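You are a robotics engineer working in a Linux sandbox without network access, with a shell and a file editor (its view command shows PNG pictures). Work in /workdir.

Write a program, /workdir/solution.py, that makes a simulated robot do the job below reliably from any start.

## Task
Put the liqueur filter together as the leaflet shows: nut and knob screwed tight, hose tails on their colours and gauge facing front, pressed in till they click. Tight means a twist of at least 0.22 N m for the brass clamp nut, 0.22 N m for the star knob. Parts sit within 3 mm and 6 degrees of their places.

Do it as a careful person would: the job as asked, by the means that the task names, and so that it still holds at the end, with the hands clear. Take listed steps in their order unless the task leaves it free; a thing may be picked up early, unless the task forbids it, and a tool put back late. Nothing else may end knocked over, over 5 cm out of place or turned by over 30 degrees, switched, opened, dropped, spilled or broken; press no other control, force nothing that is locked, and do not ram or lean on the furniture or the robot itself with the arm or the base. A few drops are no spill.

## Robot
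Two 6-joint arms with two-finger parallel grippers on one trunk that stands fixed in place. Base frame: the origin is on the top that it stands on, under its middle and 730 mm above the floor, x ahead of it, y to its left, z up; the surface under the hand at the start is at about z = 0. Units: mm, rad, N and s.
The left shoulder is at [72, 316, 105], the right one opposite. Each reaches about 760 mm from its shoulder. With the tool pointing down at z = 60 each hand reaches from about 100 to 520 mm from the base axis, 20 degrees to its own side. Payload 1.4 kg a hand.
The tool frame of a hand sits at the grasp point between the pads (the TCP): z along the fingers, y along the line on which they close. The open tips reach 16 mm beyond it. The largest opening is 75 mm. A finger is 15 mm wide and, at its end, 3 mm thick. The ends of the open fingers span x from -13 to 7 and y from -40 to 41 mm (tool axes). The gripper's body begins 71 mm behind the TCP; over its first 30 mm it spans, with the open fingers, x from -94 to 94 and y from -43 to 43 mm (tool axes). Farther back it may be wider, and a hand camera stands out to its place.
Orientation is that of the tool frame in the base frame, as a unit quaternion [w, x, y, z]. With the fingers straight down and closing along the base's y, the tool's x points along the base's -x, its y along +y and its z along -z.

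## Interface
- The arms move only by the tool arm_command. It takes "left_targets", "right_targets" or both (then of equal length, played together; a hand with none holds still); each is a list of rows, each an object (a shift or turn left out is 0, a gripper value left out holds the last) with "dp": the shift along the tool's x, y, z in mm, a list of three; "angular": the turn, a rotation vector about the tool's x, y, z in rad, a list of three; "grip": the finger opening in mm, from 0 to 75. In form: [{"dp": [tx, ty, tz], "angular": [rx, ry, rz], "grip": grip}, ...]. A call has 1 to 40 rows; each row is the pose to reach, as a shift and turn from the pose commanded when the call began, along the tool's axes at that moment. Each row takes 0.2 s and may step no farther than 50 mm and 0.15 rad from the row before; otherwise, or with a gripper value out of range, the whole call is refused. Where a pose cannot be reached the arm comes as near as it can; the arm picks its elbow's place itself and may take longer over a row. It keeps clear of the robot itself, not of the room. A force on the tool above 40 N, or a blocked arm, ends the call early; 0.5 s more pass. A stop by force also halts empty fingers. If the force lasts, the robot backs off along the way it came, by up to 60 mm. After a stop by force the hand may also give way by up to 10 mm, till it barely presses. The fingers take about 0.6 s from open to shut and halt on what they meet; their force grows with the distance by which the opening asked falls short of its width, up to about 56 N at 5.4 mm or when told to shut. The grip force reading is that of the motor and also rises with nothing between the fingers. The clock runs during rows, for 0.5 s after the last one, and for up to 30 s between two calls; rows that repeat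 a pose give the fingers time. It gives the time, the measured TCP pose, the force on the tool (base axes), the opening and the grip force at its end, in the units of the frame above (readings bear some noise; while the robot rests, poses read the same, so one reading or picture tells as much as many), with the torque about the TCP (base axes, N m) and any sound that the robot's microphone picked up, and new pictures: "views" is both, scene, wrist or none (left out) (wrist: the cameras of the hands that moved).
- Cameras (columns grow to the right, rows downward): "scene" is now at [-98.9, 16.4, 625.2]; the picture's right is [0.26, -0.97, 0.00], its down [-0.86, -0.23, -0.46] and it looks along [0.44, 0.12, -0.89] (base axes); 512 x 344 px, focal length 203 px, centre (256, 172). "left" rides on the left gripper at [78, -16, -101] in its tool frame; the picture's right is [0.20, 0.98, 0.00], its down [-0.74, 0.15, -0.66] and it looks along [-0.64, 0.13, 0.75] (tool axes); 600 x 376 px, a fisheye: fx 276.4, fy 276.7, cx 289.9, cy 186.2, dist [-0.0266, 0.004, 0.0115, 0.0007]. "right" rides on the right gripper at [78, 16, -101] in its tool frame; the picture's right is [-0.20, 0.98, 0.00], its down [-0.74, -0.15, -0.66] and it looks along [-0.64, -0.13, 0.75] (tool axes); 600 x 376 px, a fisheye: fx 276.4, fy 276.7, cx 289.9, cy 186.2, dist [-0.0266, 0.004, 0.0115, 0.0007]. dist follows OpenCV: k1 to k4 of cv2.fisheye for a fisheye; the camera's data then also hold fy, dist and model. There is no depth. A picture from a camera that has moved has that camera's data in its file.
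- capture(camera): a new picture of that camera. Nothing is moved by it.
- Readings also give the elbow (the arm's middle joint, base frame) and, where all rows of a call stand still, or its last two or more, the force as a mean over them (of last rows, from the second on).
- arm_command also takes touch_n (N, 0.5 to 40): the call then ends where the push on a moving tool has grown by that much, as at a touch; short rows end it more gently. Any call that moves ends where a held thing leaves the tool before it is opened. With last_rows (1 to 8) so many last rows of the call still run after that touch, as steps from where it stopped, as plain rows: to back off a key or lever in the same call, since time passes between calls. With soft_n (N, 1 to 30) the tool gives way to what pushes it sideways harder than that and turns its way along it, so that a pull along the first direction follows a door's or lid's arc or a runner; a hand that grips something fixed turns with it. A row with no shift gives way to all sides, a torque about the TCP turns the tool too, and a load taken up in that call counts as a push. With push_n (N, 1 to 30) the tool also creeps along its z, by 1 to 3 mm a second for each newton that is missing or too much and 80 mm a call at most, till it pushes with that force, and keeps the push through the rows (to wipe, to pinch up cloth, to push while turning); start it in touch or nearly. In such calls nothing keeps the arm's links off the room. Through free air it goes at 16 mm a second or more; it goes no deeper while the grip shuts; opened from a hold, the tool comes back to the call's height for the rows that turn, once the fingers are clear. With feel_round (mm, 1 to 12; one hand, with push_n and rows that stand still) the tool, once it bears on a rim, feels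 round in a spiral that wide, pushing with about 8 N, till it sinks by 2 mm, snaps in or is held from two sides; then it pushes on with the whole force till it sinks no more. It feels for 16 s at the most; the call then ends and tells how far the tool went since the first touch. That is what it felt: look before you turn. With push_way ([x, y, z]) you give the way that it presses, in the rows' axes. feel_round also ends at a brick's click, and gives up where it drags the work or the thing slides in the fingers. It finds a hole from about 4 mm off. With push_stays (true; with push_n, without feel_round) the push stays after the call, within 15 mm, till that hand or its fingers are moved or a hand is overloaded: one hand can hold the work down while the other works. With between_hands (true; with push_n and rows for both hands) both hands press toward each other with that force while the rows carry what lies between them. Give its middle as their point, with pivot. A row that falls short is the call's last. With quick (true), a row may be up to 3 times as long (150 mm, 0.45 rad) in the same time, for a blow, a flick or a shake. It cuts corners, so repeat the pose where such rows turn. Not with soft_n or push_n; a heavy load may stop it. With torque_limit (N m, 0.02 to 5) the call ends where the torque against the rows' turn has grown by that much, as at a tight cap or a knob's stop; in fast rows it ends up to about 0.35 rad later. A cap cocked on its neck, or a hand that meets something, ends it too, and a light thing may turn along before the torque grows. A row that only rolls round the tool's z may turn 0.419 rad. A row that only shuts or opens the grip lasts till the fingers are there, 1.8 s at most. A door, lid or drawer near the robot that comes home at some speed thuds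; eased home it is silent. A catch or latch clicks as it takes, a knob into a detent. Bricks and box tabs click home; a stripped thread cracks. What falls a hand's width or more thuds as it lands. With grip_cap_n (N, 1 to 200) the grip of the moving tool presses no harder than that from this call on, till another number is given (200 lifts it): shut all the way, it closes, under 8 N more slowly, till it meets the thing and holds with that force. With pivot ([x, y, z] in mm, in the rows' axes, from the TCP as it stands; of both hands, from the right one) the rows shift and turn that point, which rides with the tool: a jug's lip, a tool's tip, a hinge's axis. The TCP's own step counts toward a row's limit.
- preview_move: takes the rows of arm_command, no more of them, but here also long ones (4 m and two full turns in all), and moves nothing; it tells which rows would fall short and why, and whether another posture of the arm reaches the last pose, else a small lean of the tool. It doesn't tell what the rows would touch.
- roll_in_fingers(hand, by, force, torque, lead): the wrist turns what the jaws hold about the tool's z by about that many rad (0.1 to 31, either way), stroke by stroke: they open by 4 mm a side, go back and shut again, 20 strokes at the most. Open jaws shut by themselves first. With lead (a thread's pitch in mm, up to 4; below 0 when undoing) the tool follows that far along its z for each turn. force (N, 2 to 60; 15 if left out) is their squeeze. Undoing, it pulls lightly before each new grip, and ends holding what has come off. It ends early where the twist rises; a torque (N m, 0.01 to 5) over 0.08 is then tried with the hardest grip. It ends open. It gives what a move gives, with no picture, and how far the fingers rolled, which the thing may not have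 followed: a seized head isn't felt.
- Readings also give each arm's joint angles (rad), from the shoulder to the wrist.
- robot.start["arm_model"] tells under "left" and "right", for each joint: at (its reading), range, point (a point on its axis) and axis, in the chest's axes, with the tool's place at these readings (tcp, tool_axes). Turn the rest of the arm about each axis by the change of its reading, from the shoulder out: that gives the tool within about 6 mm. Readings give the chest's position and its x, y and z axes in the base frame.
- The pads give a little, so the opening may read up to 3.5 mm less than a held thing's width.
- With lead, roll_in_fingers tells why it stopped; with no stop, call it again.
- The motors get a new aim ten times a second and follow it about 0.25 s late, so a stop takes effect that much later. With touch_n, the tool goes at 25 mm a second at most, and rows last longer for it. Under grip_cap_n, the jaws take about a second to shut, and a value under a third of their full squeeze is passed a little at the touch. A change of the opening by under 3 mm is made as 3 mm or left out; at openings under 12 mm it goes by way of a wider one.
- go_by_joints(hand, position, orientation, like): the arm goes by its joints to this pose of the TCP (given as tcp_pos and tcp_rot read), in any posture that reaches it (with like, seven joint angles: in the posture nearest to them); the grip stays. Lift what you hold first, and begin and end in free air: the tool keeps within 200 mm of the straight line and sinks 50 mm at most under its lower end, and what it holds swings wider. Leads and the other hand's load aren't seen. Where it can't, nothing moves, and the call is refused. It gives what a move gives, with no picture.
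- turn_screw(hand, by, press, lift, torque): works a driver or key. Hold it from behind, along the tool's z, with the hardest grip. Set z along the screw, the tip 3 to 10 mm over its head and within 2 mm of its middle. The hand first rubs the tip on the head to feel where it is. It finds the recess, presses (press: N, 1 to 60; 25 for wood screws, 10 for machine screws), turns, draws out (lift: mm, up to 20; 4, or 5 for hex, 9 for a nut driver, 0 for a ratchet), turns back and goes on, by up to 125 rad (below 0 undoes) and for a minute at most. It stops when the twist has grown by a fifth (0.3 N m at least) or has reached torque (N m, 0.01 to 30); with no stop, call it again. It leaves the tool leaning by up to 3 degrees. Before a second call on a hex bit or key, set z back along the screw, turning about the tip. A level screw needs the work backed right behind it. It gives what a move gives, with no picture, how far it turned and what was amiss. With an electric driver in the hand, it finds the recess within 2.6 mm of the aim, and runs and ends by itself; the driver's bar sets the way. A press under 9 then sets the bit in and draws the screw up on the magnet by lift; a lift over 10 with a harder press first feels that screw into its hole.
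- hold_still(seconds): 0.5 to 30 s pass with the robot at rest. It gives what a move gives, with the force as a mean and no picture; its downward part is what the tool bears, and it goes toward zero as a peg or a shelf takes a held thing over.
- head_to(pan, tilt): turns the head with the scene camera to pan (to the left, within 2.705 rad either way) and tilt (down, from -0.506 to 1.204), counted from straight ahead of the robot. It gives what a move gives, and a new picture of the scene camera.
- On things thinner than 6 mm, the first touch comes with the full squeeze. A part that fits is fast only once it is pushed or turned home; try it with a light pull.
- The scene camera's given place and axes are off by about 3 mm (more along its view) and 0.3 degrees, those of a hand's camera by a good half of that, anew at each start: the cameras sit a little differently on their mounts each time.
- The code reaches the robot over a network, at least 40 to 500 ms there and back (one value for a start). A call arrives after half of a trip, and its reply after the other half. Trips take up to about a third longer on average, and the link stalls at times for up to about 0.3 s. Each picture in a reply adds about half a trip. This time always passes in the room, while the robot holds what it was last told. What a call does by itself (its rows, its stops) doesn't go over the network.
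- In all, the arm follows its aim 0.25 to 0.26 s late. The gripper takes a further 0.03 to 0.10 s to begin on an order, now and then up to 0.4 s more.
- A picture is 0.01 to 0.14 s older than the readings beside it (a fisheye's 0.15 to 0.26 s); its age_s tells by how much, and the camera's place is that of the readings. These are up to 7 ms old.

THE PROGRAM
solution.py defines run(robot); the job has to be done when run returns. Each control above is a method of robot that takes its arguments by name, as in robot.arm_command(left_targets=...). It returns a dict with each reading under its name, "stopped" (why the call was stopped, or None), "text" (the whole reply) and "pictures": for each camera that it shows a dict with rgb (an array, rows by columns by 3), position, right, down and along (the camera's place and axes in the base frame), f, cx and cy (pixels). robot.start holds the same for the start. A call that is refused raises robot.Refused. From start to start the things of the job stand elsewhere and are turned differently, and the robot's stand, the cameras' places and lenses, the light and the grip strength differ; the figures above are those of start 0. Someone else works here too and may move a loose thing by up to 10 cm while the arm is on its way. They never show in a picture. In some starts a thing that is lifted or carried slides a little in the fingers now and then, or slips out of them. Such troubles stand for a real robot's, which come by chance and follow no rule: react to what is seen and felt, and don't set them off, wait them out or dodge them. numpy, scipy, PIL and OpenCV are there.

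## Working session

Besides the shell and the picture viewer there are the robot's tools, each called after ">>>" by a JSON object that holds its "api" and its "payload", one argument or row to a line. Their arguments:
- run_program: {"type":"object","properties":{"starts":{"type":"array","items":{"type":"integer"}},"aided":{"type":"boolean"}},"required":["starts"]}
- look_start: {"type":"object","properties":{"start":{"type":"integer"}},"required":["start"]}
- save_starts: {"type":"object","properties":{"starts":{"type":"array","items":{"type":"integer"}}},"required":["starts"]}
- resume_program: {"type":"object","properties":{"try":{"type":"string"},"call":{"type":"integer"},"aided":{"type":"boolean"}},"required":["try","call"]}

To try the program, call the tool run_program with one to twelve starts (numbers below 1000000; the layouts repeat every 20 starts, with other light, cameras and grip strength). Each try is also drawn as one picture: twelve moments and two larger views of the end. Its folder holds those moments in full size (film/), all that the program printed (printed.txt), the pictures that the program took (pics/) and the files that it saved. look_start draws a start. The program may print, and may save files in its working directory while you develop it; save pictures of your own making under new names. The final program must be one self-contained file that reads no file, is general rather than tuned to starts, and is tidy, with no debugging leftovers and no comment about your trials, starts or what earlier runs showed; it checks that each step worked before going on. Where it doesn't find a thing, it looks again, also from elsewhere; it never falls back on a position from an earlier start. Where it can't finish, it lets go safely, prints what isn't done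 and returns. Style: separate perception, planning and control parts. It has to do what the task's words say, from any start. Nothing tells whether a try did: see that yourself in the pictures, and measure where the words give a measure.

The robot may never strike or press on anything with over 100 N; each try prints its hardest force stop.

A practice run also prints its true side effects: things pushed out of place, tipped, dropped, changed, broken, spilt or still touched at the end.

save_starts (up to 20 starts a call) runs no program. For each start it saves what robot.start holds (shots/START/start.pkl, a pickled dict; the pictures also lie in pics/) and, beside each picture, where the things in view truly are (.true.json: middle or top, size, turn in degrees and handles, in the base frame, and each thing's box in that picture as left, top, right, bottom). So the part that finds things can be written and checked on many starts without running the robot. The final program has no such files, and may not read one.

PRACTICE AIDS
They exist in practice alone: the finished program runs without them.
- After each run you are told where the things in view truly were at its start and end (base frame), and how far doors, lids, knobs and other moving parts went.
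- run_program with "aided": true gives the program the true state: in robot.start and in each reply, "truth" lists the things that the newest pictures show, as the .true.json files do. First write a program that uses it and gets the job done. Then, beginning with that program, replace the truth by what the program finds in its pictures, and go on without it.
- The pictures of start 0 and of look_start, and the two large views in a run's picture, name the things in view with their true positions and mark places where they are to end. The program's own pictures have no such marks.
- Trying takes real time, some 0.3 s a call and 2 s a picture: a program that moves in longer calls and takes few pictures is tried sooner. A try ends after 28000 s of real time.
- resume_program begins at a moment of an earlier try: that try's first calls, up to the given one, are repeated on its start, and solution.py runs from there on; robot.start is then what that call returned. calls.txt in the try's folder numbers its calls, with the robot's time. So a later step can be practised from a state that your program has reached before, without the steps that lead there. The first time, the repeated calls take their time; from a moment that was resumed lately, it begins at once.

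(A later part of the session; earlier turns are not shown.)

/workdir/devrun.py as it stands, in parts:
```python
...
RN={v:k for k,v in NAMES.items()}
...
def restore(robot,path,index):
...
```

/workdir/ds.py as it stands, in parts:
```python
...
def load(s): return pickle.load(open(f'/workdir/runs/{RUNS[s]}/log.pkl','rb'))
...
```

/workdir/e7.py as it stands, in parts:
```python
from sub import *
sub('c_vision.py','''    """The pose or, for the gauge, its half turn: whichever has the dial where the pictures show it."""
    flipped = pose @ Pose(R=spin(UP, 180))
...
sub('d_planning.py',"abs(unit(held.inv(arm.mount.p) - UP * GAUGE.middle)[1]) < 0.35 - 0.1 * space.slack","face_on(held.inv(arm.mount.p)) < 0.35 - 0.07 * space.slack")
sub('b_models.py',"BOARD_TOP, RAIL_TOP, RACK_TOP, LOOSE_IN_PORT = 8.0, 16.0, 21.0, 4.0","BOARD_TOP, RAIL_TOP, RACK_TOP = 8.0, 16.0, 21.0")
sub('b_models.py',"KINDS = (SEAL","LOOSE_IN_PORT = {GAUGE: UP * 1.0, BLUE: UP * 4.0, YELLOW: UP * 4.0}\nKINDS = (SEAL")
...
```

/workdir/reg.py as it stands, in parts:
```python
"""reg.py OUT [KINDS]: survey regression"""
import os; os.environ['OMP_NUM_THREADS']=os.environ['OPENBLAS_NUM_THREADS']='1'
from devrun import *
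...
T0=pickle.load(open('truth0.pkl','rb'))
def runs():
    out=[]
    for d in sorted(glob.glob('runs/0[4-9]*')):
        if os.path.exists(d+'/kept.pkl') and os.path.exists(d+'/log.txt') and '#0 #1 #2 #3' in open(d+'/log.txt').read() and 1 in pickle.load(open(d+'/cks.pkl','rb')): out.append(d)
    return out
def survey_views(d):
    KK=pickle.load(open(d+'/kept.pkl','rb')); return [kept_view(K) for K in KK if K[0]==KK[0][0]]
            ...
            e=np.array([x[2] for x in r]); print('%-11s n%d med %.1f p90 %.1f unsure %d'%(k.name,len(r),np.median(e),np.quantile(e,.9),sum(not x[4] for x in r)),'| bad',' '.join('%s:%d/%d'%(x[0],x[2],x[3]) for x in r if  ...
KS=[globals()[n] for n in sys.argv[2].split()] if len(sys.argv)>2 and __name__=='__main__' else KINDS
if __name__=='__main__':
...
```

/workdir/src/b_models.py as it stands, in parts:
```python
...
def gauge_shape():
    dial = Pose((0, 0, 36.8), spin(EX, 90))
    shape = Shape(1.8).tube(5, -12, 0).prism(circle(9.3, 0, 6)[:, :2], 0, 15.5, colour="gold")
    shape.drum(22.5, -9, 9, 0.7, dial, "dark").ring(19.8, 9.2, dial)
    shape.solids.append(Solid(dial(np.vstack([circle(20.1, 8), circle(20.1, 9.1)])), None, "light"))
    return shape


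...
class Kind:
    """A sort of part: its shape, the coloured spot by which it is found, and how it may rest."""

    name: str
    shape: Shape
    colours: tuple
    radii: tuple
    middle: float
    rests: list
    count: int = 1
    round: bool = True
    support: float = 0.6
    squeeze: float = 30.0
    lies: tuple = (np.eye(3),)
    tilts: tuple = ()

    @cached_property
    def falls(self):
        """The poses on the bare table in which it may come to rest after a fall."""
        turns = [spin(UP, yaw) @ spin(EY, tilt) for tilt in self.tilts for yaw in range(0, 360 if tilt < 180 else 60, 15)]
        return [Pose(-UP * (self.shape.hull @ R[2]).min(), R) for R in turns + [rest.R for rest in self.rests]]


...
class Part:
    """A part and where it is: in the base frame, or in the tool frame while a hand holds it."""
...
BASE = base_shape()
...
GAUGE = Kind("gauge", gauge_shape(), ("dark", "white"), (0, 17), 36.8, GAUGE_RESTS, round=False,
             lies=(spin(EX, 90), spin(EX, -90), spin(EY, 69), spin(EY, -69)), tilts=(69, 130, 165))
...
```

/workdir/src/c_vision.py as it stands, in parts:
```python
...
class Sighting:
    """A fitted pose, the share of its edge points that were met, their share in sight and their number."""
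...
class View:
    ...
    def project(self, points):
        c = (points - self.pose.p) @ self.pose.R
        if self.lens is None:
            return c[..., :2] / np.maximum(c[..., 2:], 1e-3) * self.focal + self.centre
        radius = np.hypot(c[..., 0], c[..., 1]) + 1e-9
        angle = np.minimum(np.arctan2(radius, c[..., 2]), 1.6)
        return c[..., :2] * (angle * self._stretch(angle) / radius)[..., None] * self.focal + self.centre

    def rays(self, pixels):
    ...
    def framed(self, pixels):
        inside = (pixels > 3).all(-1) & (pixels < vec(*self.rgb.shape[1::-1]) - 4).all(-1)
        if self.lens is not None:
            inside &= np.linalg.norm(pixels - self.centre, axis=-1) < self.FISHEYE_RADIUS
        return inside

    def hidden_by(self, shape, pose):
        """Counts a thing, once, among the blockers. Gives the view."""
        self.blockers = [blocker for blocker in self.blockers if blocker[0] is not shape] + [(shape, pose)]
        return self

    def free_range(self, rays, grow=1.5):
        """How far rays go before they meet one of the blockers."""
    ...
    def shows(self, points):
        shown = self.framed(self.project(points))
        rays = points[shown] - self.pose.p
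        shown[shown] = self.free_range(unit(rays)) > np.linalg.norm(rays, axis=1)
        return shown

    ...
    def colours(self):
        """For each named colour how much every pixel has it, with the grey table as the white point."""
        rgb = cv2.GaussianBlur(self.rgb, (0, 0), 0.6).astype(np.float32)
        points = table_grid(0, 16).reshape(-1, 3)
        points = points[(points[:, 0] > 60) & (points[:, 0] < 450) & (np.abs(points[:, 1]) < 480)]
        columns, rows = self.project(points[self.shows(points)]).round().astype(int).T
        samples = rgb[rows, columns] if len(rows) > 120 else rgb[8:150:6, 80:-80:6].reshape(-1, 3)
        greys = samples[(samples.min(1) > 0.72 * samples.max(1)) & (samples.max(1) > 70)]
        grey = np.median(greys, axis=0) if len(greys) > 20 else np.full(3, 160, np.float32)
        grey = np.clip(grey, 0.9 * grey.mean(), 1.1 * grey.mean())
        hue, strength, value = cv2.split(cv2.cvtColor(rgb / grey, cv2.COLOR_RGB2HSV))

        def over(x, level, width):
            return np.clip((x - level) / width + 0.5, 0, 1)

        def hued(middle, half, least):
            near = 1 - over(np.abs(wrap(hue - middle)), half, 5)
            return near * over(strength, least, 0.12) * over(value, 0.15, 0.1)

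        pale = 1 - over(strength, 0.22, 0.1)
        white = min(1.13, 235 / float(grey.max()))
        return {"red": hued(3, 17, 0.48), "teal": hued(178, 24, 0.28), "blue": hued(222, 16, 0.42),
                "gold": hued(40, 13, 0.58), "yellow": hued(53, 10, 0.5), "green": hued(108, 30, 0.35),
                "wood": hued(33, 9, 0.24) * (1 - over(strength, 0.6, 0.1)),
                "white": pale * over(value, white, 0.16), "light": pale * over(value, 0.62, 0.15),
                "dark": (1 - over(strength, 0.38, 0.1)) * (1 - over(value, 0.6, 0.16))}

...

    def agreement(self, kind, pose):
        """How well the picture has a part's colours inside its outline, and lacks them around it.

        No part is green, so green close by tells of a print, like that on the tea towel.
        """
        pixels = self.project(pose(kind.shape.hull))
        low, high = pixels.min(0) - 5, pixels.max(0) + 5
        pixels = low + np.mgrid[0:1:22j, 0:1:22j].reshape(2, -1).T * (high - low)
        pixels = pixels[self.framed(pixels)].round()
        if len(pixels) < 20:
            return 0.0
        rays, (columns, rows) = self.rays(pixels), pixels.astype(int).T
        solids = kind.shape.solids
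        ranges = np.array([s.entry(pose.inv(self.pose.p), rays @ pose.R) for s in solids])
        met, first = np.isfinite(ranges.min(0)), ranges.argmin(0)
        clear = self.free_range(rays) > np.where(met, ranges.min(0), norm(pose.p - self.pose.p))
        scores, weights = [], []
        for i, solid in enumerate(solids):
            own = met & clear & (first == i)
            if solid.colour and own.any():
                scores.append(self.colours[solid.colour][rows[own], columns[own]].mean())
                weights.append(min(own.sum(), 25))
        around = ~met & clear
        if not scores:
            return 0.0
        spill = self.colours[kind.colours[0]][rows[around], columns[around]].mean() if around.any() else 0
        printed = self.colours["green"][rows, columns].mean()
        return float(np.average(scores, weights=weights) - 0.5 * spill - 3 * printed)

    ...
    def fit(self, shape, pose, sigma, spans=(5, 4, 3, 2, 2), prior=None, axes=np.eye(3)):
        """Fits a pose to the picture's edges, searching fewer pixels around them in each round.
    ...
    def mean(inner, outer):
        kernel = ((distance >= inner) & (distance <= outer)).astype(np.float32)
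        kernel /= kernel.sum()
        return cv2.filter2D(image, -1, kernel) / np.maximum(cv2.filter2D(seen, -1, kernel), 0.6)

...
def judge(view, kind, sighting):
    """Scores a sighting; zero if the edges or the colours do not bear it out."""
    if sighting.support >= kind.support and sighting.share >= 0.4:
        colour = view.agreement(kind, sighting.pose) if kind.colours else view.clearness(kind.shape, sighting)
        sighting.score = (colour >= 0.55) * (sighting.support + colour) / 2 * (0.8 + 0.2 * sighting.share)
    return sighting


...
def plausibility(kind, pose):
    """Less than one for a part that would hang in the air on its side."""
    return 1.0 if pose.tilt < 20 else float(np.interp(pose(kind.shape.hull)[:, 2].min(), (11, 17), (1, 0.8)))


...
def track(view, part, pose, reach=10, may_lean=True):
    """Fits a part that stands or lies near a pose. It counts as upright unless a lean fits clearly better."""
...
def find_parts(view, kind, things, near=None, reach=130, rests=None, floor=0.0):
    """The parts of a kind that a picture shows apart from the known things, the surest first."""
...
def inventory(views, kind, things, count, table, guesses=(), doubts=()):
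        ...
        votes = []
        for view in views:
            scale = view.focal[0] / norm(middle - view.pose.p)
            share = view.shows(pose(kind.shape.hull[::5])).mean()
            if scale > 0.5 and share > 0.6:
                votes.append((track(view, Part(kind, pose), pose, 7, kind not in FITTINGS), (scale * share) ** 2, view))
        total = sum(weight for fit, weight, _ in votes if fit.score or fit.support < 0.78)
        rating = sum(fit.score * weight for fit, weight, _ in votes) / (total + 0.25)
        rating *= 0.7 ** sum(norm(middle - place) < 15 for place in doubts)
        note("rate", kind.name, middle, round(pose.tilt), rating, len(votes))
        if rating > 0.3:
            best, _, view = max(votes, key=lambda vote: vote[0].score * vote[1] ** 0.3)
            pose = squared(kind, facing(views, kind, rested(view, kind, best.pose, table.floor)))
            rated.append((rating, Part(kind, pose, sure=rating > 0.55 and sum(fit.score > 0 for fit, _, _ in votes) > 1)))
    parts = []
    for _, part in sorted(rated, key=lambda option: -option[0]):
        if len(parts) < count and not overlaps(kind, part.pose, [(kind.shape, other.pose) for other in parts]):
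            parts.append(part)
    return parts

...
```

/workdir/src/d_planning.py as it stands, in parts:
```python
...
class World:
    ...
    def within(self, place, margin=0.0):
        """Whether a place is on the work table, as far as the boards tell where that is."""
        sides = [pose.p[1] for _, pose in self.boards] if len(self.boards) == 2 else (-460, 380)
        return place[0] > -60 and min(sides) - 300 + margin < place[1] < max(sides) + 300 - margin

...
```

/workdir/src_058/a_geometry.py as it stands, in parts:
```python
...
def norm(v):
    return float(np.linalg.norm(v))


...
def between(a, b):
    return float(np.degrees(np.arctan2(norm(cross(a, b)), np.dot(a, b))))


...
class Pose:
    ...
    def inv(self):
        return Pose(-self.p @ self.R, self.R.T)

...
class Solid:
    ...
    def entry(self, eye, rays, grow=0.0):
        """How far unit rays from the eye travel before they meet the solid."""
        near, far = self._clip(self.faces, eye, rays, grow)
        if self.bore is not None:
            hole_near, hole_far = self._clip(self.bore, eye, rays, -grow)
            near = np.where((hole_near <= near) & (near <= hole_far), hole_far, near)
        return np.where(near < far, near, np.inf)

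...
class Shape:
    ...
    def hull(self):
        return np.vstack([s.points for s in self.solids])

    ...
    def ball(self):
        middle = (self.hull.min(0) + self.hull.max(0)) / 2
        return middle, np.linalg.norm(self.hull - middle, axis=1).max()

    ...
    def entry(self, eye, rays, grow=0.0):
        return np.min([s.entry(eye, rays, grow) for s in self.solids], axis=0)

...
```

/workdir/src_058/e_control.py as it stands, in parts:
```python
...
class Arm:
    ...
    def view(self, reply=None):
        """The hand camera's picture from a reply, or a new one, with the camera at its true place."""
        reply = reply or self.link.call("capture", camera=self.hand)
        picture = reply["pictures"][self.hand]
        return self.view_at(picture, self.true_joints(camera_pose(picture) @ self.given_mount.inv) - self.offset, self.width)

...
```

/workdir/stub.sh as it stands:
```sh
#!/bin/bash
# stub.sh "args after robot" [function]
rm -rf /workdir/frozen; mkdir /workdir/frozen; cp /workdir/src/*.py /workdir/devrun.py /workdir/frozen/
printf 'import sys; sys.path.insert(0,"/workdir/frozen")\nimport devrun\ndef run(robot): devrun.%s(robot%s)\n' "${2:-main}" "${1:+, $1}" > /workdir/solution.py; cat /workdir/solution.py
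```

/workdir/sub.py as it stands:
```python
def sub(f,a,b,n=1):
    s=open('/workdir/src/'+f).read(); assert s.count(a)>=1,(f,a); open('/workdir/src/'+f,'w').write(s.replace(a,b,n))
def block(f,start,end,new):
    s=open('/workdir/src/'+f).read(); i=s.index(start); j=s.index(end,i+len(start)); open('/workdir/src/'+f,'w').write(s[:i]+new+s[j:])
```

```bash
cd /workdir && cat > t96.py <<'EOF'
"""per-solid colour of gauge sightings: true and false"""
import os; os.environ['OMP_NUM_THREADS']=os.environ['OPENBLAS_NUM_THREADS']='1'
from reg import *
def detail(view,kind,pose):
    pixels = view.project(pose(kind.shape.hull))
    low, high = pixels.min(0) - 5, pixels.max(0) + 5
    pixels = low + np.mgrid[0:1:22j, 0:1:22j].reshape(2, -1).T * (high - low)
    pixels = pixels[view.framed(pixels)].round()
    if len(pixels)<20: return None
    rays, (columns, rows) = view.rays(pixels), pixels.astype(int).T
    solids = kind.shape.solids
    ranges = np.array([s.entry(pose.inv(view.pose.p), rays @ pose.R) for s in solids])
    met, first = np.isfinite(ranges.min(0)), ranges.argmin(0)
    clear = view.free_range(rays) > np.where(met, ranges.min(0), norm(pose.p - view.pose.p))
    out={}
    for i, solid in enumerate(solids):
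        own = met & clear & (first == i)
        if solid.colour: out[solid.colour]=(int(own.sum()),float(view.colours[solid.colour][rows[own], columns[own]].mean()) if own.any() else 0)
    around = ~met & clear
    out['spill']=float(view.colours['dark'][rows[around], columns[around]].mean()) if around.any() else 0
    return out
def one(d):
    try: job=restore(None,d,1); w=job.world; V=[v.hidden_by(BASE,w.base) for v in survey_views(d)]
    except Exception as e: return []
    T=T0[int(d.split('start')[1])%20]; k=GAUGE
    tr=[x for x in T if x['name']==RN[k]][0]
    things=[(p.kind.shape,p.pose) for p in w.parts if KINDS.index(p.kind)<KINDS.index(k)]+[(BASE,w.base)]+PLATES
    props=sorted([f for v in V for f in find_parts(v,k,things)],key=lambda f:-f.score)
    tried=[];R=[]
    for f in props:
        pose=f.pose; m=pose(k.shape.ball[0])
        if not w.within(m) or any(norm(m-p)<12 and between(pose.axis,a)<25 for p,a in tried): continue
        tried.append((m,pose.axis)); votes=[]
        for i,v in enumerate(V):
            scale=v.focal[0]/norm(m-v.pose.p); share=v.shows(pose(k.shape.hull[::5])).mean()
            if scale>.5 and share>.6:
                s=track(v,Part(k,pose),pose,7,False); votes.append((i,s.support,s.share,s.score,(scale*share)**2,detail(v,k,s.pose),s.pose))
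        R.append((d,norm(m-tr['centre']),pose.tilt,tr['tilt'],m,votes))
    return R
if __name__=='__main__':
    with mp.Pool(2) as P: R=sum(P.map(one,[d for d in runs() if d[5:8] in sys.argv[1]],1),[])
    pickle.dump(R,open('/tmp/g96.pkl','wb'))
EOF
time python3 t96.py 050,051,058 && python3 - <<'EOF'
import pickle,sys; sys.path.insert(0,'/workdir')
from devrun import *
R=pickle.load(open('/tmp/g96.pkl','rb'))
for d,e,t,tt,m,votes in R:
    tot=sum(v[4] for v in votes if v[3] or v[1]<.78); r=sum(v[3]*v[4] for v in votes)/(tot+.25)
    if r>.3 and e>25 or (e<12 and abs(t-tt)<25 and (r<.7)):
        print(d[5:],'err %d tilt %d/%d rate %.2f'%(e,t,tt,r),m.round())
        for v in votes:
            if v[5]: print('    v%d sup %.2f sh %.2f sc %.2f w %.2f'%v[:5],' '.join('%s %d:%.2f'%(k,*x) for k,x in v[5].items() if k!='spill'),'spill %.2f'%v[5]['spill'])
EOF
```

```text
050_start321 err 3 tilt 0/0 rate 0.66 [ 218. -213.   40.]
    v0 sup 0.65 sh 1.00 sc 0.72 w 0.29 gold 17:0.89 dark 71:0.74 light 3:0.83 spill 0.00
    v2 sup 0.55 sh 1.00 sc 0.00 w 0.37 gold 19:0.70 dark 72:0.77 light 6:0.80 spill 0.00
    v6 sup 0.56 sh 0.63 sc 0.00 w 0.13 gold 21:0.80 dark 38:0.61 light 17:0.94 spill 0.00
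    v7 sup 0.71 sh 1.00 sc 0.73 w 0.27 gold 18:0.71 dark 69:0.77 light 2:1.00 spill 0.00
    v8 sup 0.80 sh 1.00 sc 0.80 w 0.30 gold 22:0.79 dark 69:0.77 light 4:1.00 spill 0.00
    v10 sup 0.88 sh 1.00 sc 0.85 w 0.99 gold 13:0.85 dark 100:0.70 light 100:0.93 spill 0.00
    v11 sup 0.85 sh 1.00 sc 0.86 w 1.25 gold 6:0.19 dark 147:0.89 light 68:0.99 spill 0.00
050_start322 err 277 tilt 11/0 rate 0.52 [ 222. -222.   45.]
    v0 sup 0.20 sh 0.49 sc 0.00 w 0.29 gold 0:0.00 dark 94:0.00 light 64:0.97 spill 0.00
    v2 sup 0.16 sh 0.94 sc 0.00 w 0.37 gold 12:0.00 dark 101:0.00 light 91:1.00 spill 0.00
    v4 sup 0.79 sh 0.85 sc 0.79 w 0.65 gold 0:0.00 dark 175:0.98 light 0:0.00 spill 0.29
    v7 sup 0.31 sh 0.81 sc 0.00 w 0.11 gold 8:0.00 dark 53:0.00 light 80:0.00 spill 0.02
    v8 sup 0.30 sh 0.83 sc 0.00 w 0.12 gold 9:0.00 dark 66:0.01 light 49:0.09 spill 0.01
    v10 sup 0.76 sh 0.96 sc 0.76 w 0.68 gold 0:0.00 dark 175:0.98 light 1:1.00 spill 0.43
    v11 sup 0.78 sh 1.00 sc 0.80 w 0.89 gold 0:0.00 dark 146:0.98 light 0:0.00 spill 0.33
050_start322 err 264 tilt 16/0 rate 0.43 [ 313. -254.   54.]
    v0 sup 0.28 sh 0.85 sc 0.00 w 0.28 gold 17:0.00 dark 68:0.00 light 77:0.00 spill 0.00
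    v2 sup 0.26 sh 0.88 sc 0.00 w 0.37 gold 16:0.00 dark 97:0.00 light 67:0.81 spill 0.00
    v3 sup 0.73 sh 0.97 sc 0.66 w 0.87 gold 7:0.00 dark 133:0.99 light 1:0.62 spill 0.34
    v4 sup 0.79 sh 0.85 sc 0.70 w 0.37 gold 5:0.00 dark 137:0.99 light 0:0.00 spill 0.34
    v5 sup 0.77 sh 0.70 sc 0.75 w 0.51 gold 0:0.00 dark 126:0.98 light 0:0.00 spill 0.32
    v10 sup 0.73 sh 0.90 sc 0.53 w 0.47 gold 7:0.00 dark 147:0.86 light 1:0.84 spill 0.19
    v12 sup 0.61 sh 0.97 sc 0.61 w 1.02 gold 8:0.00 dark 131:0.96 light 3:0.54 spill 0.19
    v13 sup 0.71 sh 1.00 sc 0.52 w 1.14 gold 10:0.00 dark 164:0.99 light 2:1.00 spill 0.26
    v19 sup 0.56 sh 1.00 sc 0.00 w 0.94 gold 9:0.00 dark 210:0.94 light 0:0.00 spill 0.21
050_start322 err 728 tilt 96/0 rate 0.45 [ 91. 219.  27.]
    v10 sup 0.76 sh 0.73 sc 0.70 w 0.19 gold 0:0.00 dark 104:0.86 light 0:0.00 spill 0.27
    v11 sup 0.86 sh 0.62 sc 0.76 w 0.12 gold 0:0.00 dark 66:0.82 light 0:0.00 spill 0.06
    v12 sup 0.82 sh 0.68 sc 0.67 w 0.12 gold 9:0.00 dark 50:0.86 light 0:0.00 spill 0.05
050_start322 err 275 tilt 6/0 rate 0.70 [ 249. -226.   44.]
    v3 sup 0.75 sh 0.92 sc 0.78 w 0.55 gold 0:0.00 dark 149:0.97 light 0:0.00 spill 0.27
    v4 sup 0.79 sh 0.98 sc 0.80 w 0.43 gold 0:0.00 dark 178:0.99 light 0:0.00 spill 0.34
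    v10 sup 0.76 sh 0.95 sc 0.79 w 0.45 gold 0:0.00 dark 169:0.98 light 0:0.00 spill 0.31
    v11 sup 0.73 sh 1.00 sc 0.79 w 0.60 gold 0:0.00 dark 146:1.00 light 0:0.00 spill 0.31
051_start345 err 2 tilt 97/97 rate 0.44 [ 219. -309.   17.]
    v0 sup 0.78 sh 1.00 sc 0.76 w 0.32 gold 13:0.47 dark 80:0.69 light 64:1.00 spill 0.05
    v11 sup 0.87 sh 1.00 sc 0.77 w 1.02 gold 23:0.48 dark 33:0.80 light 129:1.00 spill 0.17
    v19 sup 0.78 sh 0.81 sc 0.00 w 0.73 gold 25:0.33 dark 23:0.41 light 103:1.00 spill 0.09
051_start345 err 200 tilt 81/97 rate 0.32 [  43. -210.   23.]
    v6 sup 0.63 sh 1.00 sc 0.58 w 0.31 gold 6:0.00 dark 161:0.94 light 0:0.00 spill 0.41
051_start347 err 8 tilt 84/82 rate 0.09 [ 207. -432.   27.]
    v2 sup 0.81 sh 1.00 sc 0.87 w 0.32 gold 20:0.95 dark 125:0.95 light 0:0.00 spill 0.04
    v11 sup 0.41 sh 0.79 sc 0.00 w 0.48 gold 20:0.77 dark 120:0.95 light 0:0.00 spill 0.16
    v19 sup 0.43 sh 1.00 sc 0.00 w 1.07 gold 21:0.60 dark 151:0.75 light 0:0.00 spill 0.09
    v20 sup 0.44 sh 1.00 sc 0.00 w 1.04 gold 28:0.66 dark 167:0.85 light 0:0.00 spill 0.11
051_start348 err 315 tilt 78/0 rate 0.36 [ -53. -633.   21.]
    v19 sup 0.88 sh 0.70 sc 0.84 w 0.19 gold 0:0.00 dark 41:0.92 light 0:0.00 spill 0.02
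051_start352 err 387 tilt 14/0 rate 0.31 [225. 128.  41.]
    v0 sup 0.73 sh 0.85 sc 0.74 w 0.44 gold 0:0.00 dark 146:0.95 light 0:0.00 spill 0.32
    v1 sup 0.77 sh 0.82 sc 0.79 w 0.38 gold 0:0.00 dark 140:0.96 light 2:0.97 spill 0.19
    v3 sup 0.70 sh 0.92 sc 0.69 w 0.36 gold 8:0.00 dark 134:0.95 light 0:0.00 spill 0.05
    v4 sup 0.27 sh 1.00 sc 0.00 w 0.30 gold 13:0.00 dark 169:0.74 light 0:0.00 spill 0.23
    v5 sup 0.65 sh 0.79 sc 0.00 w 0.34 gold 12:0.00 dark 122:0.42 light 0:0.00 spill 0.01
    v6 sup 0.49 sh 0.99 sc 0.00 w 0.40 gold 2:0.00 dark 184:0.98 light 0:0.00 spill 0.59
    v11 sup 0.37 sh 0.75 sc 0.00 w 0.17 gold 10:0.00 dark 79:0.05 light 31:0.52 spill 0.43
    v12 sup 0.42 sh 0.94 sc 0.00 w 0.19 gold 17:0.00 dark 126:0.60 light 0:0.00 spill 0.05
058_start436 err 9 tilt 1/0 rate 0.70 [ 257. -566.   38.]
    v4 sup 0.71 sh 1.00 sc 0.77 w 0.35 gold 18:0.81 dark 81:0.72 light 36:0.96 spill 0.00
    v13 sup 0.70 sh 1.00 sc 0.74 w 0.53 gold 14:0.91 dark 88:0.76 light 22:0.75 spill 0.00
    v18 sup 0.78 sh 1.00 sc 0.79 w 0.68 gold 12:0.77 dark 111:0.81 light 41:0.79 spill 0.00
    v20 sup 0.75 sh 1.00 sc 0.79 w 0.63 gold 17:0.63 dark 99:0.80 light 71:1.00 spill 0.00
058_start436 err 42 tilt 79/0 rate 0.57 [ 262. -602.   35.]
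    v4 sup 0.81 sh 1.00 sc 0.65 w 0.29 gold 0:0.00 dark 102:0.76 light 0:0.00 spill 0.01
    v13 sup 0.93 sh 1.00 sc 0.71 w 0.45 gold 0:0.00 dark 111:0.84 light 0:0.00 spill 0.00
    v18 sup 0.80 sh 1.00 sc 0.67 w 0.58 gold 1:0.00 dark 131:0.89 light 3:1.00 spill 0.01
    v20 sup 0.70 sh 1.00 sc 0.56 w 0.55 gold 16:0.00 dark 109:0.88 light 82:1.00 spill 0.01
real	6m42.932s
user	13m6.613s
sys	0m1.423s
```

```bash
cd /workdir && python3 - <<'EOF'
from sub import *
sub('b_models.py','0, 15.5, colour="gold")','0, 15.5, colour="brass")')
sub('c_vision.py','''        return {"red": hued(3, 17, 0.48), "teal": hued(178, 24, 0.28), "blue": hued(222, 16, 0.42),
                "gold": hued(40, 13, 0.58), "yellow": hued(53, 10, 0.5), "green": hued(108, 30, 0.35),
''','''        gold, gleam = hued(40, 13, 0.58), hued(58, 13, 0.27)
        return {"red": hued(3, 17, 0.48), "teal": hued(178, 24, 0.28), "blue": hued(222, 16, 0.42),
                "gold": gold, "brass": np.maximum(gold, gleam),
                "yellow": hued(53, 10, 0.5), "green": hued(108, 30, 0.35),
''')
block('c_vision.py','    def agreement(self, kind, pose):','    @cached_property\n    def gradients','''    def patches(self, shape, pose):
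        """Pixels in a box round a shape, as rows and columns: those of each colour in sight, those beside it and all."""
        pixels = self.project(pose(shape.hull))
        low, high = pixels.min(0) - 5, pixels.max(0) + 5
        pixels = low + np.mgrid[0:1:22j, 0:1:22j].reshape(2, -1).T * (high - low)
        pixels = pixels[self.framed(pixels)].round()
        if len(pixels) < 20:
            return {}, None, None
        rays, box = self.rays(pixels), pixels[:, ::-1].astype(int)
        ranges = np.array([solid.entry(pose.inv(self.pose.p), rays @ pose.R) for solid in shape.solids])
        met, first = np.isfinite(ranges.min(0)), ranges.argmin(0)
        clear = self.free_range(rays) > np.where(met, ranges.min(0), norm(pose.p - self.pose.p))
        own = {solid.colour: box[met & clear & (first == i)] for i, solid in enumerate(shape.solids) if solid.colour}
        return {name: tuple(at.T) for name, at in own.items() if len(at)}, tuple(box[~met & clear].T), tuple(box.T)

    def agreement(self, kind, pose):
        """How well the picture has a part's colours inside its outline, and lacks them around it.

        No part is green, so green close by tells of a print, like that on the tea towel.
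        """
        own, beside, box = self.patches(kind.shape, pose)
        if not own:
            return 0.0
        found = [self.colours[name][at] for name, at in own.items()]
        inside = np.average([values.mean() for values in found], weights=[min(len(values), 25) for values in found])
        spill = self.colours[kind.colours[0]][beside]
        return float(inside - 0.5 * spill.sum() / max(len(spill), 1) - 3 * self.colours["green"][box].mean())

    def shows_stem(self, pose):
        """Whether there is brass where a gauge has its stem, which tells it from other dark things."""
        at = self.patches(GAUGE.shape, pose)[0].get("brass")
        return at is not None and self.colours["brass"][at].sum() > max(2, 0.3 * len(at[0]))

''')
sub('c_vision.py','''        rating *= 0.7 ** sum(norm(middle - place) < 15 for place in doubts)
''','''        rating *= 0.7 ** sum(norm(middle - place) < 15 for place in doubts)
        if kind is GAUGE and not any(fit.score and view.shows_stem(fit.pose) for fit, _, view in votes):
            rating *= 0.55
''')
EOF
cat sub.py; sed -n '/def patches/,/def gradients/p' src/c_vision.py | tail -12
python3 - <<'EOF'
import pickle,sys; sys.path.insert(0,'/workdir')
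from reg import *
R=pickle.load(open('/tmp/g96.pkl','rb')); VV={}
for d,e,t,tt,m,votes in R:
    tot=sum(v[4] for v in votes if v[3] or v[1]<.78); r=sum(v[3]*v[4] for v in votes)/(tot+.25)
    if r<.25 and e>12: continue
    if d not in VV:
        job=restore(None,d,1); VV[d]=[v.hidden_by(BASE,job.world.base) for v in survey_views(d)]
    V=VV[d]; new=[judge(V[v[0]],GAUGE,Sighting(v[6],v[1],v[2])) for v in votes]
    tot=sum(v[4] for v,n in zip(votes,new) if n.score or v[1]<.78); r2=sum(n.score*v[4]*plausibility(GAUGE,v[6]) for v,n in zip(votes,new))/(tot+.25)
    stem=sum(bool(n.score and V[v[0]].shows_stem(v[6])) for v,n in zip(votes,new))
    print(d[5:],'err %d tilt %d/%d rate %.2f -> %.2f stem %d/%d'%(e,t,tt,r,r2*(1 if stem else .55),stem,len(votes)))
EOF
```

```text
def sub(f,a,b,n=1):
    s=open('/workdir/src/'+f).read(); assert s.count(a)>=1,(f,a); open('/workdir/src/'+f,'w').write(s.replace(a,b,n))
def block(f,start,end,new):
    s=open('/workdir/src/'+f).read(); i=s.index(start); j=s.index(end,i+len(start)); open('/workdir/src/'+f,'w').write(s[:i]+new+s[j:])
        found = [self.colours[name][at] for name, at in own.items()]
        inside = np.average([values.mean() for values in found], weights=[min(len(values), 25) for values in found])
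        spill = self.colours[kind.colours[0]][beside]
        return float(inside - 0.5 * spill.sum() / max(len(spill), 1) - 3 * self.colours["green"][box].mean())

    def shows_stem(self, pose):
        """Whether there is brass where a gauge has its stem, which tells it from other dark things."""
        at = self.patches(GAUGE.shape, pose)[0].get("brass")
        return at is not None and self.colours["brass"][at].sum() > max(2, 0.3 * len(at[0]))

    @cached_property
    def gradients(self):
050_start321 err 3 tilt 0/0 rate 0.66 -> 0.66 stem 4/7
050_start322 err 6 tilt 1/0 rate 0.76 -> 0.76 stem 5/6
050_start322 err 277 tilt 11/0 rate 0.52 -> 0.28 stem 0/7
050_start322 err 264 tilt 16/0 rate 0.43 -> 0.24 stem 0/9
050_start322 err 728 tilt 96/0 rate 0.45 -> 0.25 stem 0/3
050_start322 err 275 tilt 6/0 rate 0.70 -> 0.39 stem 0/4
050_start330 err 5 tilt 0/0 rate 0.76 -> 0.76 stem 3/4
050_start331 err 5 tilt 0/0 rate 0.78 -> 0.78 stem 4/4
050_start335 err 301 tilt 15/0 rate 0.28 -> 0.15 stem 0/4
050_start335 err 6 tilt 4/0 rate 0.75 -> 0.75 stem 4/4
050_start337 err 3 tilt 1/0 rate 0.80 -> 0.80 stem 5/6
051_start340 err 5 tilt 1/0 rate 0.77 -> 0.77 stem 6/6
051_start340 err 10 tilt 28/0 rate 0.77 -> 0.77 stem 6/6
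051_start340 err 14 tilt 6/0 rate 0.34 -> 0.34 stem 3/6
051_start345 err 2 tilt 97/97 rate 0.44 -> 0.65 stem 3/3
051_start345 err 200 tilt 81/97 rate 0.32 -> 0.18 stem 0/1
051_start347 err 14 tilt 82/82 rate 0.49 -> 0.49 stem 3/4
051_start347 err 8 tilt 84/82 rate 0.09 -> 0.09 stem 1/4
051_start347 err 5 tilt 81/82 rate 0.75 -> 0.75 stem 4/4
051_start348 err 8 tilt 0/0 rate 0.76 -> 0.76 stem 4/4
051_start348 err 315 tilt 78/0 rate 0.36 -> 0.20 stem 0/1
051_start348 err 64 tilt 87/0 rate 0.26 -> 0.14 stem 0/4
051_start352 err 6 tilt 1/0 rate 0.76 -> 0.76 stem 4/5
051_start352 err 387 tilt 14/0 rate 0.31 -> 0.17 stem 0/8
051_start358 err 7 tilt 0/0 rate 0.76 -> 0.76 stem 4/4
058_start423 err 5 tilt 0/0 rate 0.78 -> 0.78 stem 7/7
058_start424 err 5 tilt 0/0 rate 0.77 -> 0.77 stem 4/4
058_start427 err 12 tilt 82/82 rate 0.49 -> 0.49 stem 3/4
058_start427 err 433 tilt 13/82 rate 0.27 -> 0.15 stem 0/8
058_start436 err 9 tilt 1/0 rate 0.70 -> 0.70 stem 4/4
058_start436 err 42 tilt 79/0 rate 0.57 -> 0.31 stem 0/4
058_start439 err 3 tilt 101/103 rate 0.72 -> 0.72 stem 2/2
```

```bash
cd /workdir && python3 - <<'EOF'
from sub import *
sub('c_vision.py','''        met, first = np.isfinite(ranges.min(0)), ranges.argmin(0)
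        clear = self.free_range(rays) > np.where(met, ranges.min(0), norm(pose.p - self.pose.p))
        own = {solid.colour: box[met & clear & (first == i)] for i, solid in enumerate(shape.solids) if solid.colour}
        return {name: tuple(at.T) for name, at in own.items() if len(at)}, tuple(box[~met & clear].T), tuple(box.T)
''','''        met, names = np.isfinite(ranges.min(0)), np.array([solid.colour or "" for solid in shape.solids])[ranges.argmin(0)]
        clear = self.free_range(rays) > np.where(met, ranges.min(0), norm(pose.p - self.pose.p))
        own = {name: tuple(box[met & clear & (names == name)].T) for name in set(names[met & clear]) if name}
        return own, tuple(box[~met & clear].T), tuple(box.T)
''')
EOF
time python3 reg.py g2 "GAUGE KNOB" 058
```

```text
star knob   n6 med 2.1 p90 5.0 unsure 0 | bad  | close 
gauge       n6 med 2.5 p90 3.2 unsure 0 | bad  | close 
real	2m32.097s
user	4m40.934s
sys	0m0.856s
```

```bash
cd /workdir && ls runs/052_start1003 && sed -n 1,6p runs/052_start1003/calls.txt | cut -c1-300 && ls runs/052_start1003/pics | head -5 && time python3 sim.py 051s347:2 | tail -5
```

```text
calls.txt
film
film.png
pics
printed.txt
solution.py
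1 2.9 s arm_command
2 5.8 s arm_command
3 7.2 s head_to
4 12.3 s arm_command
5 14.7 s arm_command
6 17.1 s arm_command
000_left.json
000_left.png
000_right.json
000_right.png
000_scene.json
plan gauge [275.6  -2.6  66.6] left 2.11 (20, 90, -15, 0, (0.0), (0.0), (34.0)) 64 direct 
plan blue tail [ 259.  -242.7   13.7] right 11.18 (90, 0, 0, -90, (0.0), (0.0), (12.3)) 68 table 
plan blue tail [170.    0.   11.9] right 6.00 (-48, 0, 0, 0, (0.0), (0.0), (11.0)) 44 stand 
plan blue tail [ 261.8 -162.    55. ] right 2.50 (0, 0, 0, 0, (0.0), (0.0), (11.0)) 44 direct 
plan yellow tail [ 264.  -385.8   33. ] right 2.22 (0, 0, 0, 0, (0.0), (0.0), (11.0)) 44 direct 
real	2m24.263s
user	2m24.106s
sys	0m0.092s
```

```bash
cd /workdir && cat src/e_control.py
```

```text
from d_planning import *
# ======================================================================================
# Control
# ======================================================================================


class Link:
    """The robot's calls and its newest readings."""

    def __init__(self, robot):
        self.robot, self.start = robot, robot.start
        self.readings, self.clicks = dict(robot.start), 0

    def call(self, name, **arguments):
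        reply = getattr(self.robot, name)(**arguments)
        self.readings.update(reply)
        self.clicks += any(sound in str(reply.get("heard")) for sound in ("snap", "click"))
        return reply


class Arm:
    """Moves one hand. Joint angles and poses are the true ones, as far as they are known."""

    FRICTION = vec(4.5, 10, 10, 7, 5.5, 5.5) * 1e-3
    DITHER = vec(12, 24, 24, 16, 13, 14) * 1e-3
    FADE = (1.1, 0.93, 0.77, 0.62, 0.48, 0.35, 0.22)
    STIFFNESS = vec(78, 80, 80, 12, 10, 10) * 1e3
    BACKLASH = vec(3.0, 0.5, 0.5, 0.5, 2.2, 1.0) * 1e-3

    def __init__(self, link, hand):
        self.link, self.hand, self.side = link, hand, 1 if hand == "left" else -1
        start = link.readings
        self.model = self.chain = Chain(start["arm_model"][hand], vec(*start["chest position"]))
        self.offset, self.way, self.sag = np.zeros((3, 6))
        self.aim, self.push = self.read_pose, np.zeros(3)
        self.given_mount = self.mount = self.aim.inv @ camera_pose(start["pictures"][hand])
        self.load = self.taken_from = self.other = self.parking = None
        self.held_width, self.mishaps = 0.0, 0

    def correct(self, offset, shift):
        start = self.link.start
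        self.chain = Chain(start["arm_model"][self.hand], vec(*start["chest position"]) + shift)
        self.offset = offset

    def reading(self, name):
        return self.link.readings[f"{self.hand}_{name}"]

    @property
    def read_pose(self):
        w, x, y, z = self.reading("tcp_rot")
        return Pose(self.reading("tcp_pos"), Rotation.from_quat([x, y, z, w]).as_matrix())

    @property
    def width(self):
        return float(self.reading("grip_width"))

    @property
    def q(self):
        return self.true_joints(self.read_pose)

    @property
    def pose(self):
        return self.chain.pose(self.q)

    def true_joints(self, read_pose):
        q = self.model.solve(read_pose)
        if q is None:
            q = np.delete(self.reading("joint angles"), 2)
        return q + self.offset - self.BACKLASH * self.way

    def room(self, q):
        return self.chain.room(q - self.offset)

    def joints(self, pose, spare=0.03):
        """The joint angles for a pose, or None if it is out of reach."""
        q = self.chain.solve(pose)
        return q if q is not None and self.room(q) >= spare else None

    def call(self, name, **arguments):
        """One of the robot's own routines, after which the commanded pose is set anew."""
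        reply = self.link.call(name, hand=self.hand, **arguments)
        self.resync()
        return reply

    def resync(self, shift=0.0):
        """Makes the commanded pose known again. Rows are relative to it, so its reckoning drifts."""
        self.aim, self.push = self.read_pose.shifted(shift), np.zeros(3)
        try:
            self.link.call("go_by_joints", hand=self.hand, position=self.aim.p.tolist(),
                           orientation=list(self.reading("tcp_rot")), like=list(self.reading("joint angles")))
        except self.link.robot.Refused:
            self.aim = self.read_pose

    def back_off(self):
        """Gets a little away from where the robot lets the arm go no further."""
        def barred(way):
            rows = [{"dp": (20 * way @ self.aim.R).tolist()}]
            return "would fall short" in self.link.robot.preview_move(**{self.hand + "_targets": rows})["text"]

        self.resync(-12 * sum(filter(barred, (EX, -EX, EY, -EY, -UP))))

    def send(self, aims, grip=None, **options):
        """Sends commanded poses as rows. The reply tells under "short" if the arm fell short."""
        chain = [self.aim]
        for aim in aims:
            last, step = chain[-1], aim.minus(chain[-1])
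            count = int(max(norm(step[:3]) / 48, norm(step[3:]) / 0.145)) + 1
            chain += [last.toward(aim, (i + 1) / count) for i in range(count)]
        for first in range(1, len(chain), 40):
            batch, rows = chain[first:first + 40], []
            for aim in batch:
                step = self.aim.inv @ aim
                rows.append({"dp": step.p.tolist(), "angular": rotvec(step.R).tolist()})
            if grip is not None:
                rows[0]["grip"] = float(np.clip(grip, 0, 75))
            final = first + 40 >= len(chain)
            extra = {k: v for k, v in options.items() if final or k != "views"}
            reply = self.link.call("arm_command", **{self.hand + "_targets": rows}, **extra)
            self.aim = batch[-1]
            reply["short"] = bool(reply["stopped"]) or any("out of reach" in key for key in reply)
            if reply["short"] or {"push_n", "soft_n"} & set(options):
                self.resync()
                break
        return reply

    def give(self, q, force):
        """How far each joint yields when the tool pushes with a force."""
        return force @ self.chain.jacobian(q)[:3] / self.STIFFNESS

    def rocking(self, q):
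        """The dither's swing of each joint, signed so that the fingertips stay as still as they can."""
        swings = self.DITHER * np.array([(1, *signs) for signs in product((1, -1), repeat=5)])
        tips = self.chain.jacobian(q, self.chain.pose(q)(UP * 20))[:3]
        return swings[np.linalg.norm(swings @ tips.T, axis=1).argmin()]

    def follow(self, path, pace=35.0, rest=0, push=(0, 0, 0), dither=False, **options):
        """Follows joint waypoints at a pace in mm per row.

        Each joint is led by what it gives under the force with which the tool is to push at the
        end, and by its friction. A dither that fades at the end frees the joints of friction instead.
        """
        path = np.array([self.q, *path])
        poses = [self.chain.pose(q) for q in path]
        steps = np.array([b.minus(a) for a, b in zip(poses, poses[1:])])
        lengths = np.maximum(np.linalg.norm(steps[:, :3], axis=1), np.linalg.norm(steps[:, 3:], axis=1) * 280)
        along, growth = np.r_[0, np.cumsum(lengths + 1e-6)], vec(*push) - self.push
        rows = int(max(along[-1] / pace, norm(growth) / 3)) + 1
        shares = np.r_[0.35, np.arange(1, rows), rows - 0.35, rows] / rows if rows > 1 else np.ones(1)
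        swings = np.zeros(len(shares))
        if dither:
            swings = np.repeat([0.75] * (rows // 2) + list(self.FADE) + [0], 2)[:-1]
            swings *= (-1) ** (np.arange(len(swings))[::-1] + 1 >> 1)
            shares = np.minimum(np.arange(1, len(swings) + 1) / rows, 1)
        aims, last, rocking = [], path[0], self.rocking(path[-1])
        for share, swung in zip(shares, swings):
            q = vec(*[np.interp(share * along[-1], along, angles) for angles in path.T])
            self.way = np.where(np.abs(q - last) > 6e-4, np.sign(q - last), self.way) * (not dither)
            wanted = q - self.offset + (self.FRICTION + self.BACKLASH) * self.way + self.sag + rocking * swung
            wanted += self.give(q, self.push + growth * share)
            aims.append(self.model.pose(np.clip(wanted, self.chain.low + 0.004, self.chain.high - 0.004)))
            last = q
        self.push = vec(*push)
        return self.send(aims + aims[-1:] * rest, **options)

    def line(self, goal, pace=15.0, **options):
        """Moves the tool straight to a pose."""
        path = straight(self, self.pose, goal)
        if path is None:
            raise Trouble("a straight move is out of reach")
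        return self.follow(path, pace, **options)

    def settle(self, goal, tolerance=1.0, tries=2, pace=8.0, **options):
        """Moves straight to a pose in free air and learns how far the arm sags there."""
        for _ in range(tries):
            reply = self.line(goal, pace, dither=True, **options)
            if reply["short"]:
                break
            self.sag = np.clip(self.sag + 0.85 * (self.chain.solve(goal) - self.q), -0.05, 0.05)
            if norm(self.pose(UP * 20) - goal(UP * 20)) <= tolerance:
                break
        return reply

    def stir(self, pose, radius, sink, **options):
        """Moves the tool level through a pose's middle, in ever new directions, while it slowly sinks to it."""
        ends = [spin(UP, 49 * (i // 2)) @ EX * radius * (-1) ** ((i + 1) // 2) + UP * sink * (1 - i / 35) for i in range(36)]
        path = [self.chain.solve(pose.shifted(end)) for end in ends + [0 * UP]]
        return self.follow([q for q in path if q is not None], 0.8 * radius, rest=1, **options)

    def stay(self, rows=1, **options):
        return self.send([self.aim] * rows, **options)

    def view(self, reply=None):
        """The hand camera's picture from a reply, or a new one, with the camera at its true place."""
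        reply = reply or self.link.call("capture", camera=self.hand)
        picture = reply["pictures"][self.hand]
        return self.view_at(picture, self.true_joints(camera_pose(picture) @ self.given_mount.inv) - self.offset, self.width)

    def view_at(self, picture, angles, width=75):
        tool = self.chain.pose(angles + self.offset)
        return View(picture, tool @ self.mount, [(hand_shape(self.hand, round(width)), tool)], tool, self, angles)

    def squeeze(self, force):
        return self.stay(grip=0, grip_cap_n=force)

    @property
    def is_full(self):
        return self.width > max(self.held_width - 8, 2)

    def holds(self):
        """Whether the load is still between the pads."""
        self.squeeze(self.load.kind.squeeze)
        return self.is_full

    def release(self, opening):
        self.stay(grip=opening)
        self.load, self.sag, self.mishaps = None, np.zeros(6), 0

    def carry(self, pose, pace, **options):
        """Takes the load straight to a pose."""
        reply = self.line(pose @ self.load.pose.inv, pace, **options)
        if reply["short"]:
            raise Trouble(f"the hand with the {self.load.kind.name} was stopped")
        return reply

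    def gives_to_pull(self, force):
        """Whether the load follows a light pull upward. The first pull only takes up the slack."""
        self.follow([self.q], push=UP * force)
        height = self.pose.p[2]
        self.follow([self.q], push=UP * force)
        rise = self.pose.p[2] - height
        note("rise", rise)
        self.relax()
        return rise > 2

    def relax(self):
        """Takes back any push and stays where the tool is."""
        return self.follow([self.q])

    def haul(self, goal):
        """Draws a gripped thing over the table, taking a part of its weight."""
        pull, lift = unit(flat(goal.p - self.pose.p)) * 9, UP * 8
        self.follow([self.q], push=pull + lift)
        for _ in range(int(norm(goal.p - self.pose.p) / 35) + 2):
            rest = flat(goal.p - self.pose.p)
            if norm(rest) < 8:
                break
            stage = goal.shifted(unit(rest) * min(0, 40 - norm(rest)))
            if self.line(stage, 10, push=pull + lift, rest=1)["short"]:
                return
            note("haul", pull, self.pose.minus(stage) * DEG, self.width, self.reading("ft_force"))
            if norm(flat(stage.p - self.pose.p)) > 25:
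                break
            pull = pull + 0.3 * flat(stage.p - self.pose.p)
            pull *= min(1, 24 / norm(pull))
        self.relax()
```

```bash
cd /workdir && cp -r src src_059 && python3 build.py && cp solution.py solution_059.py && ./stub.sh
```

```text
2900 lines
import sys; sys.path.insert(0,"/workdir/frozen")
import devrun
def run(robot): devrun.main(robot)
```

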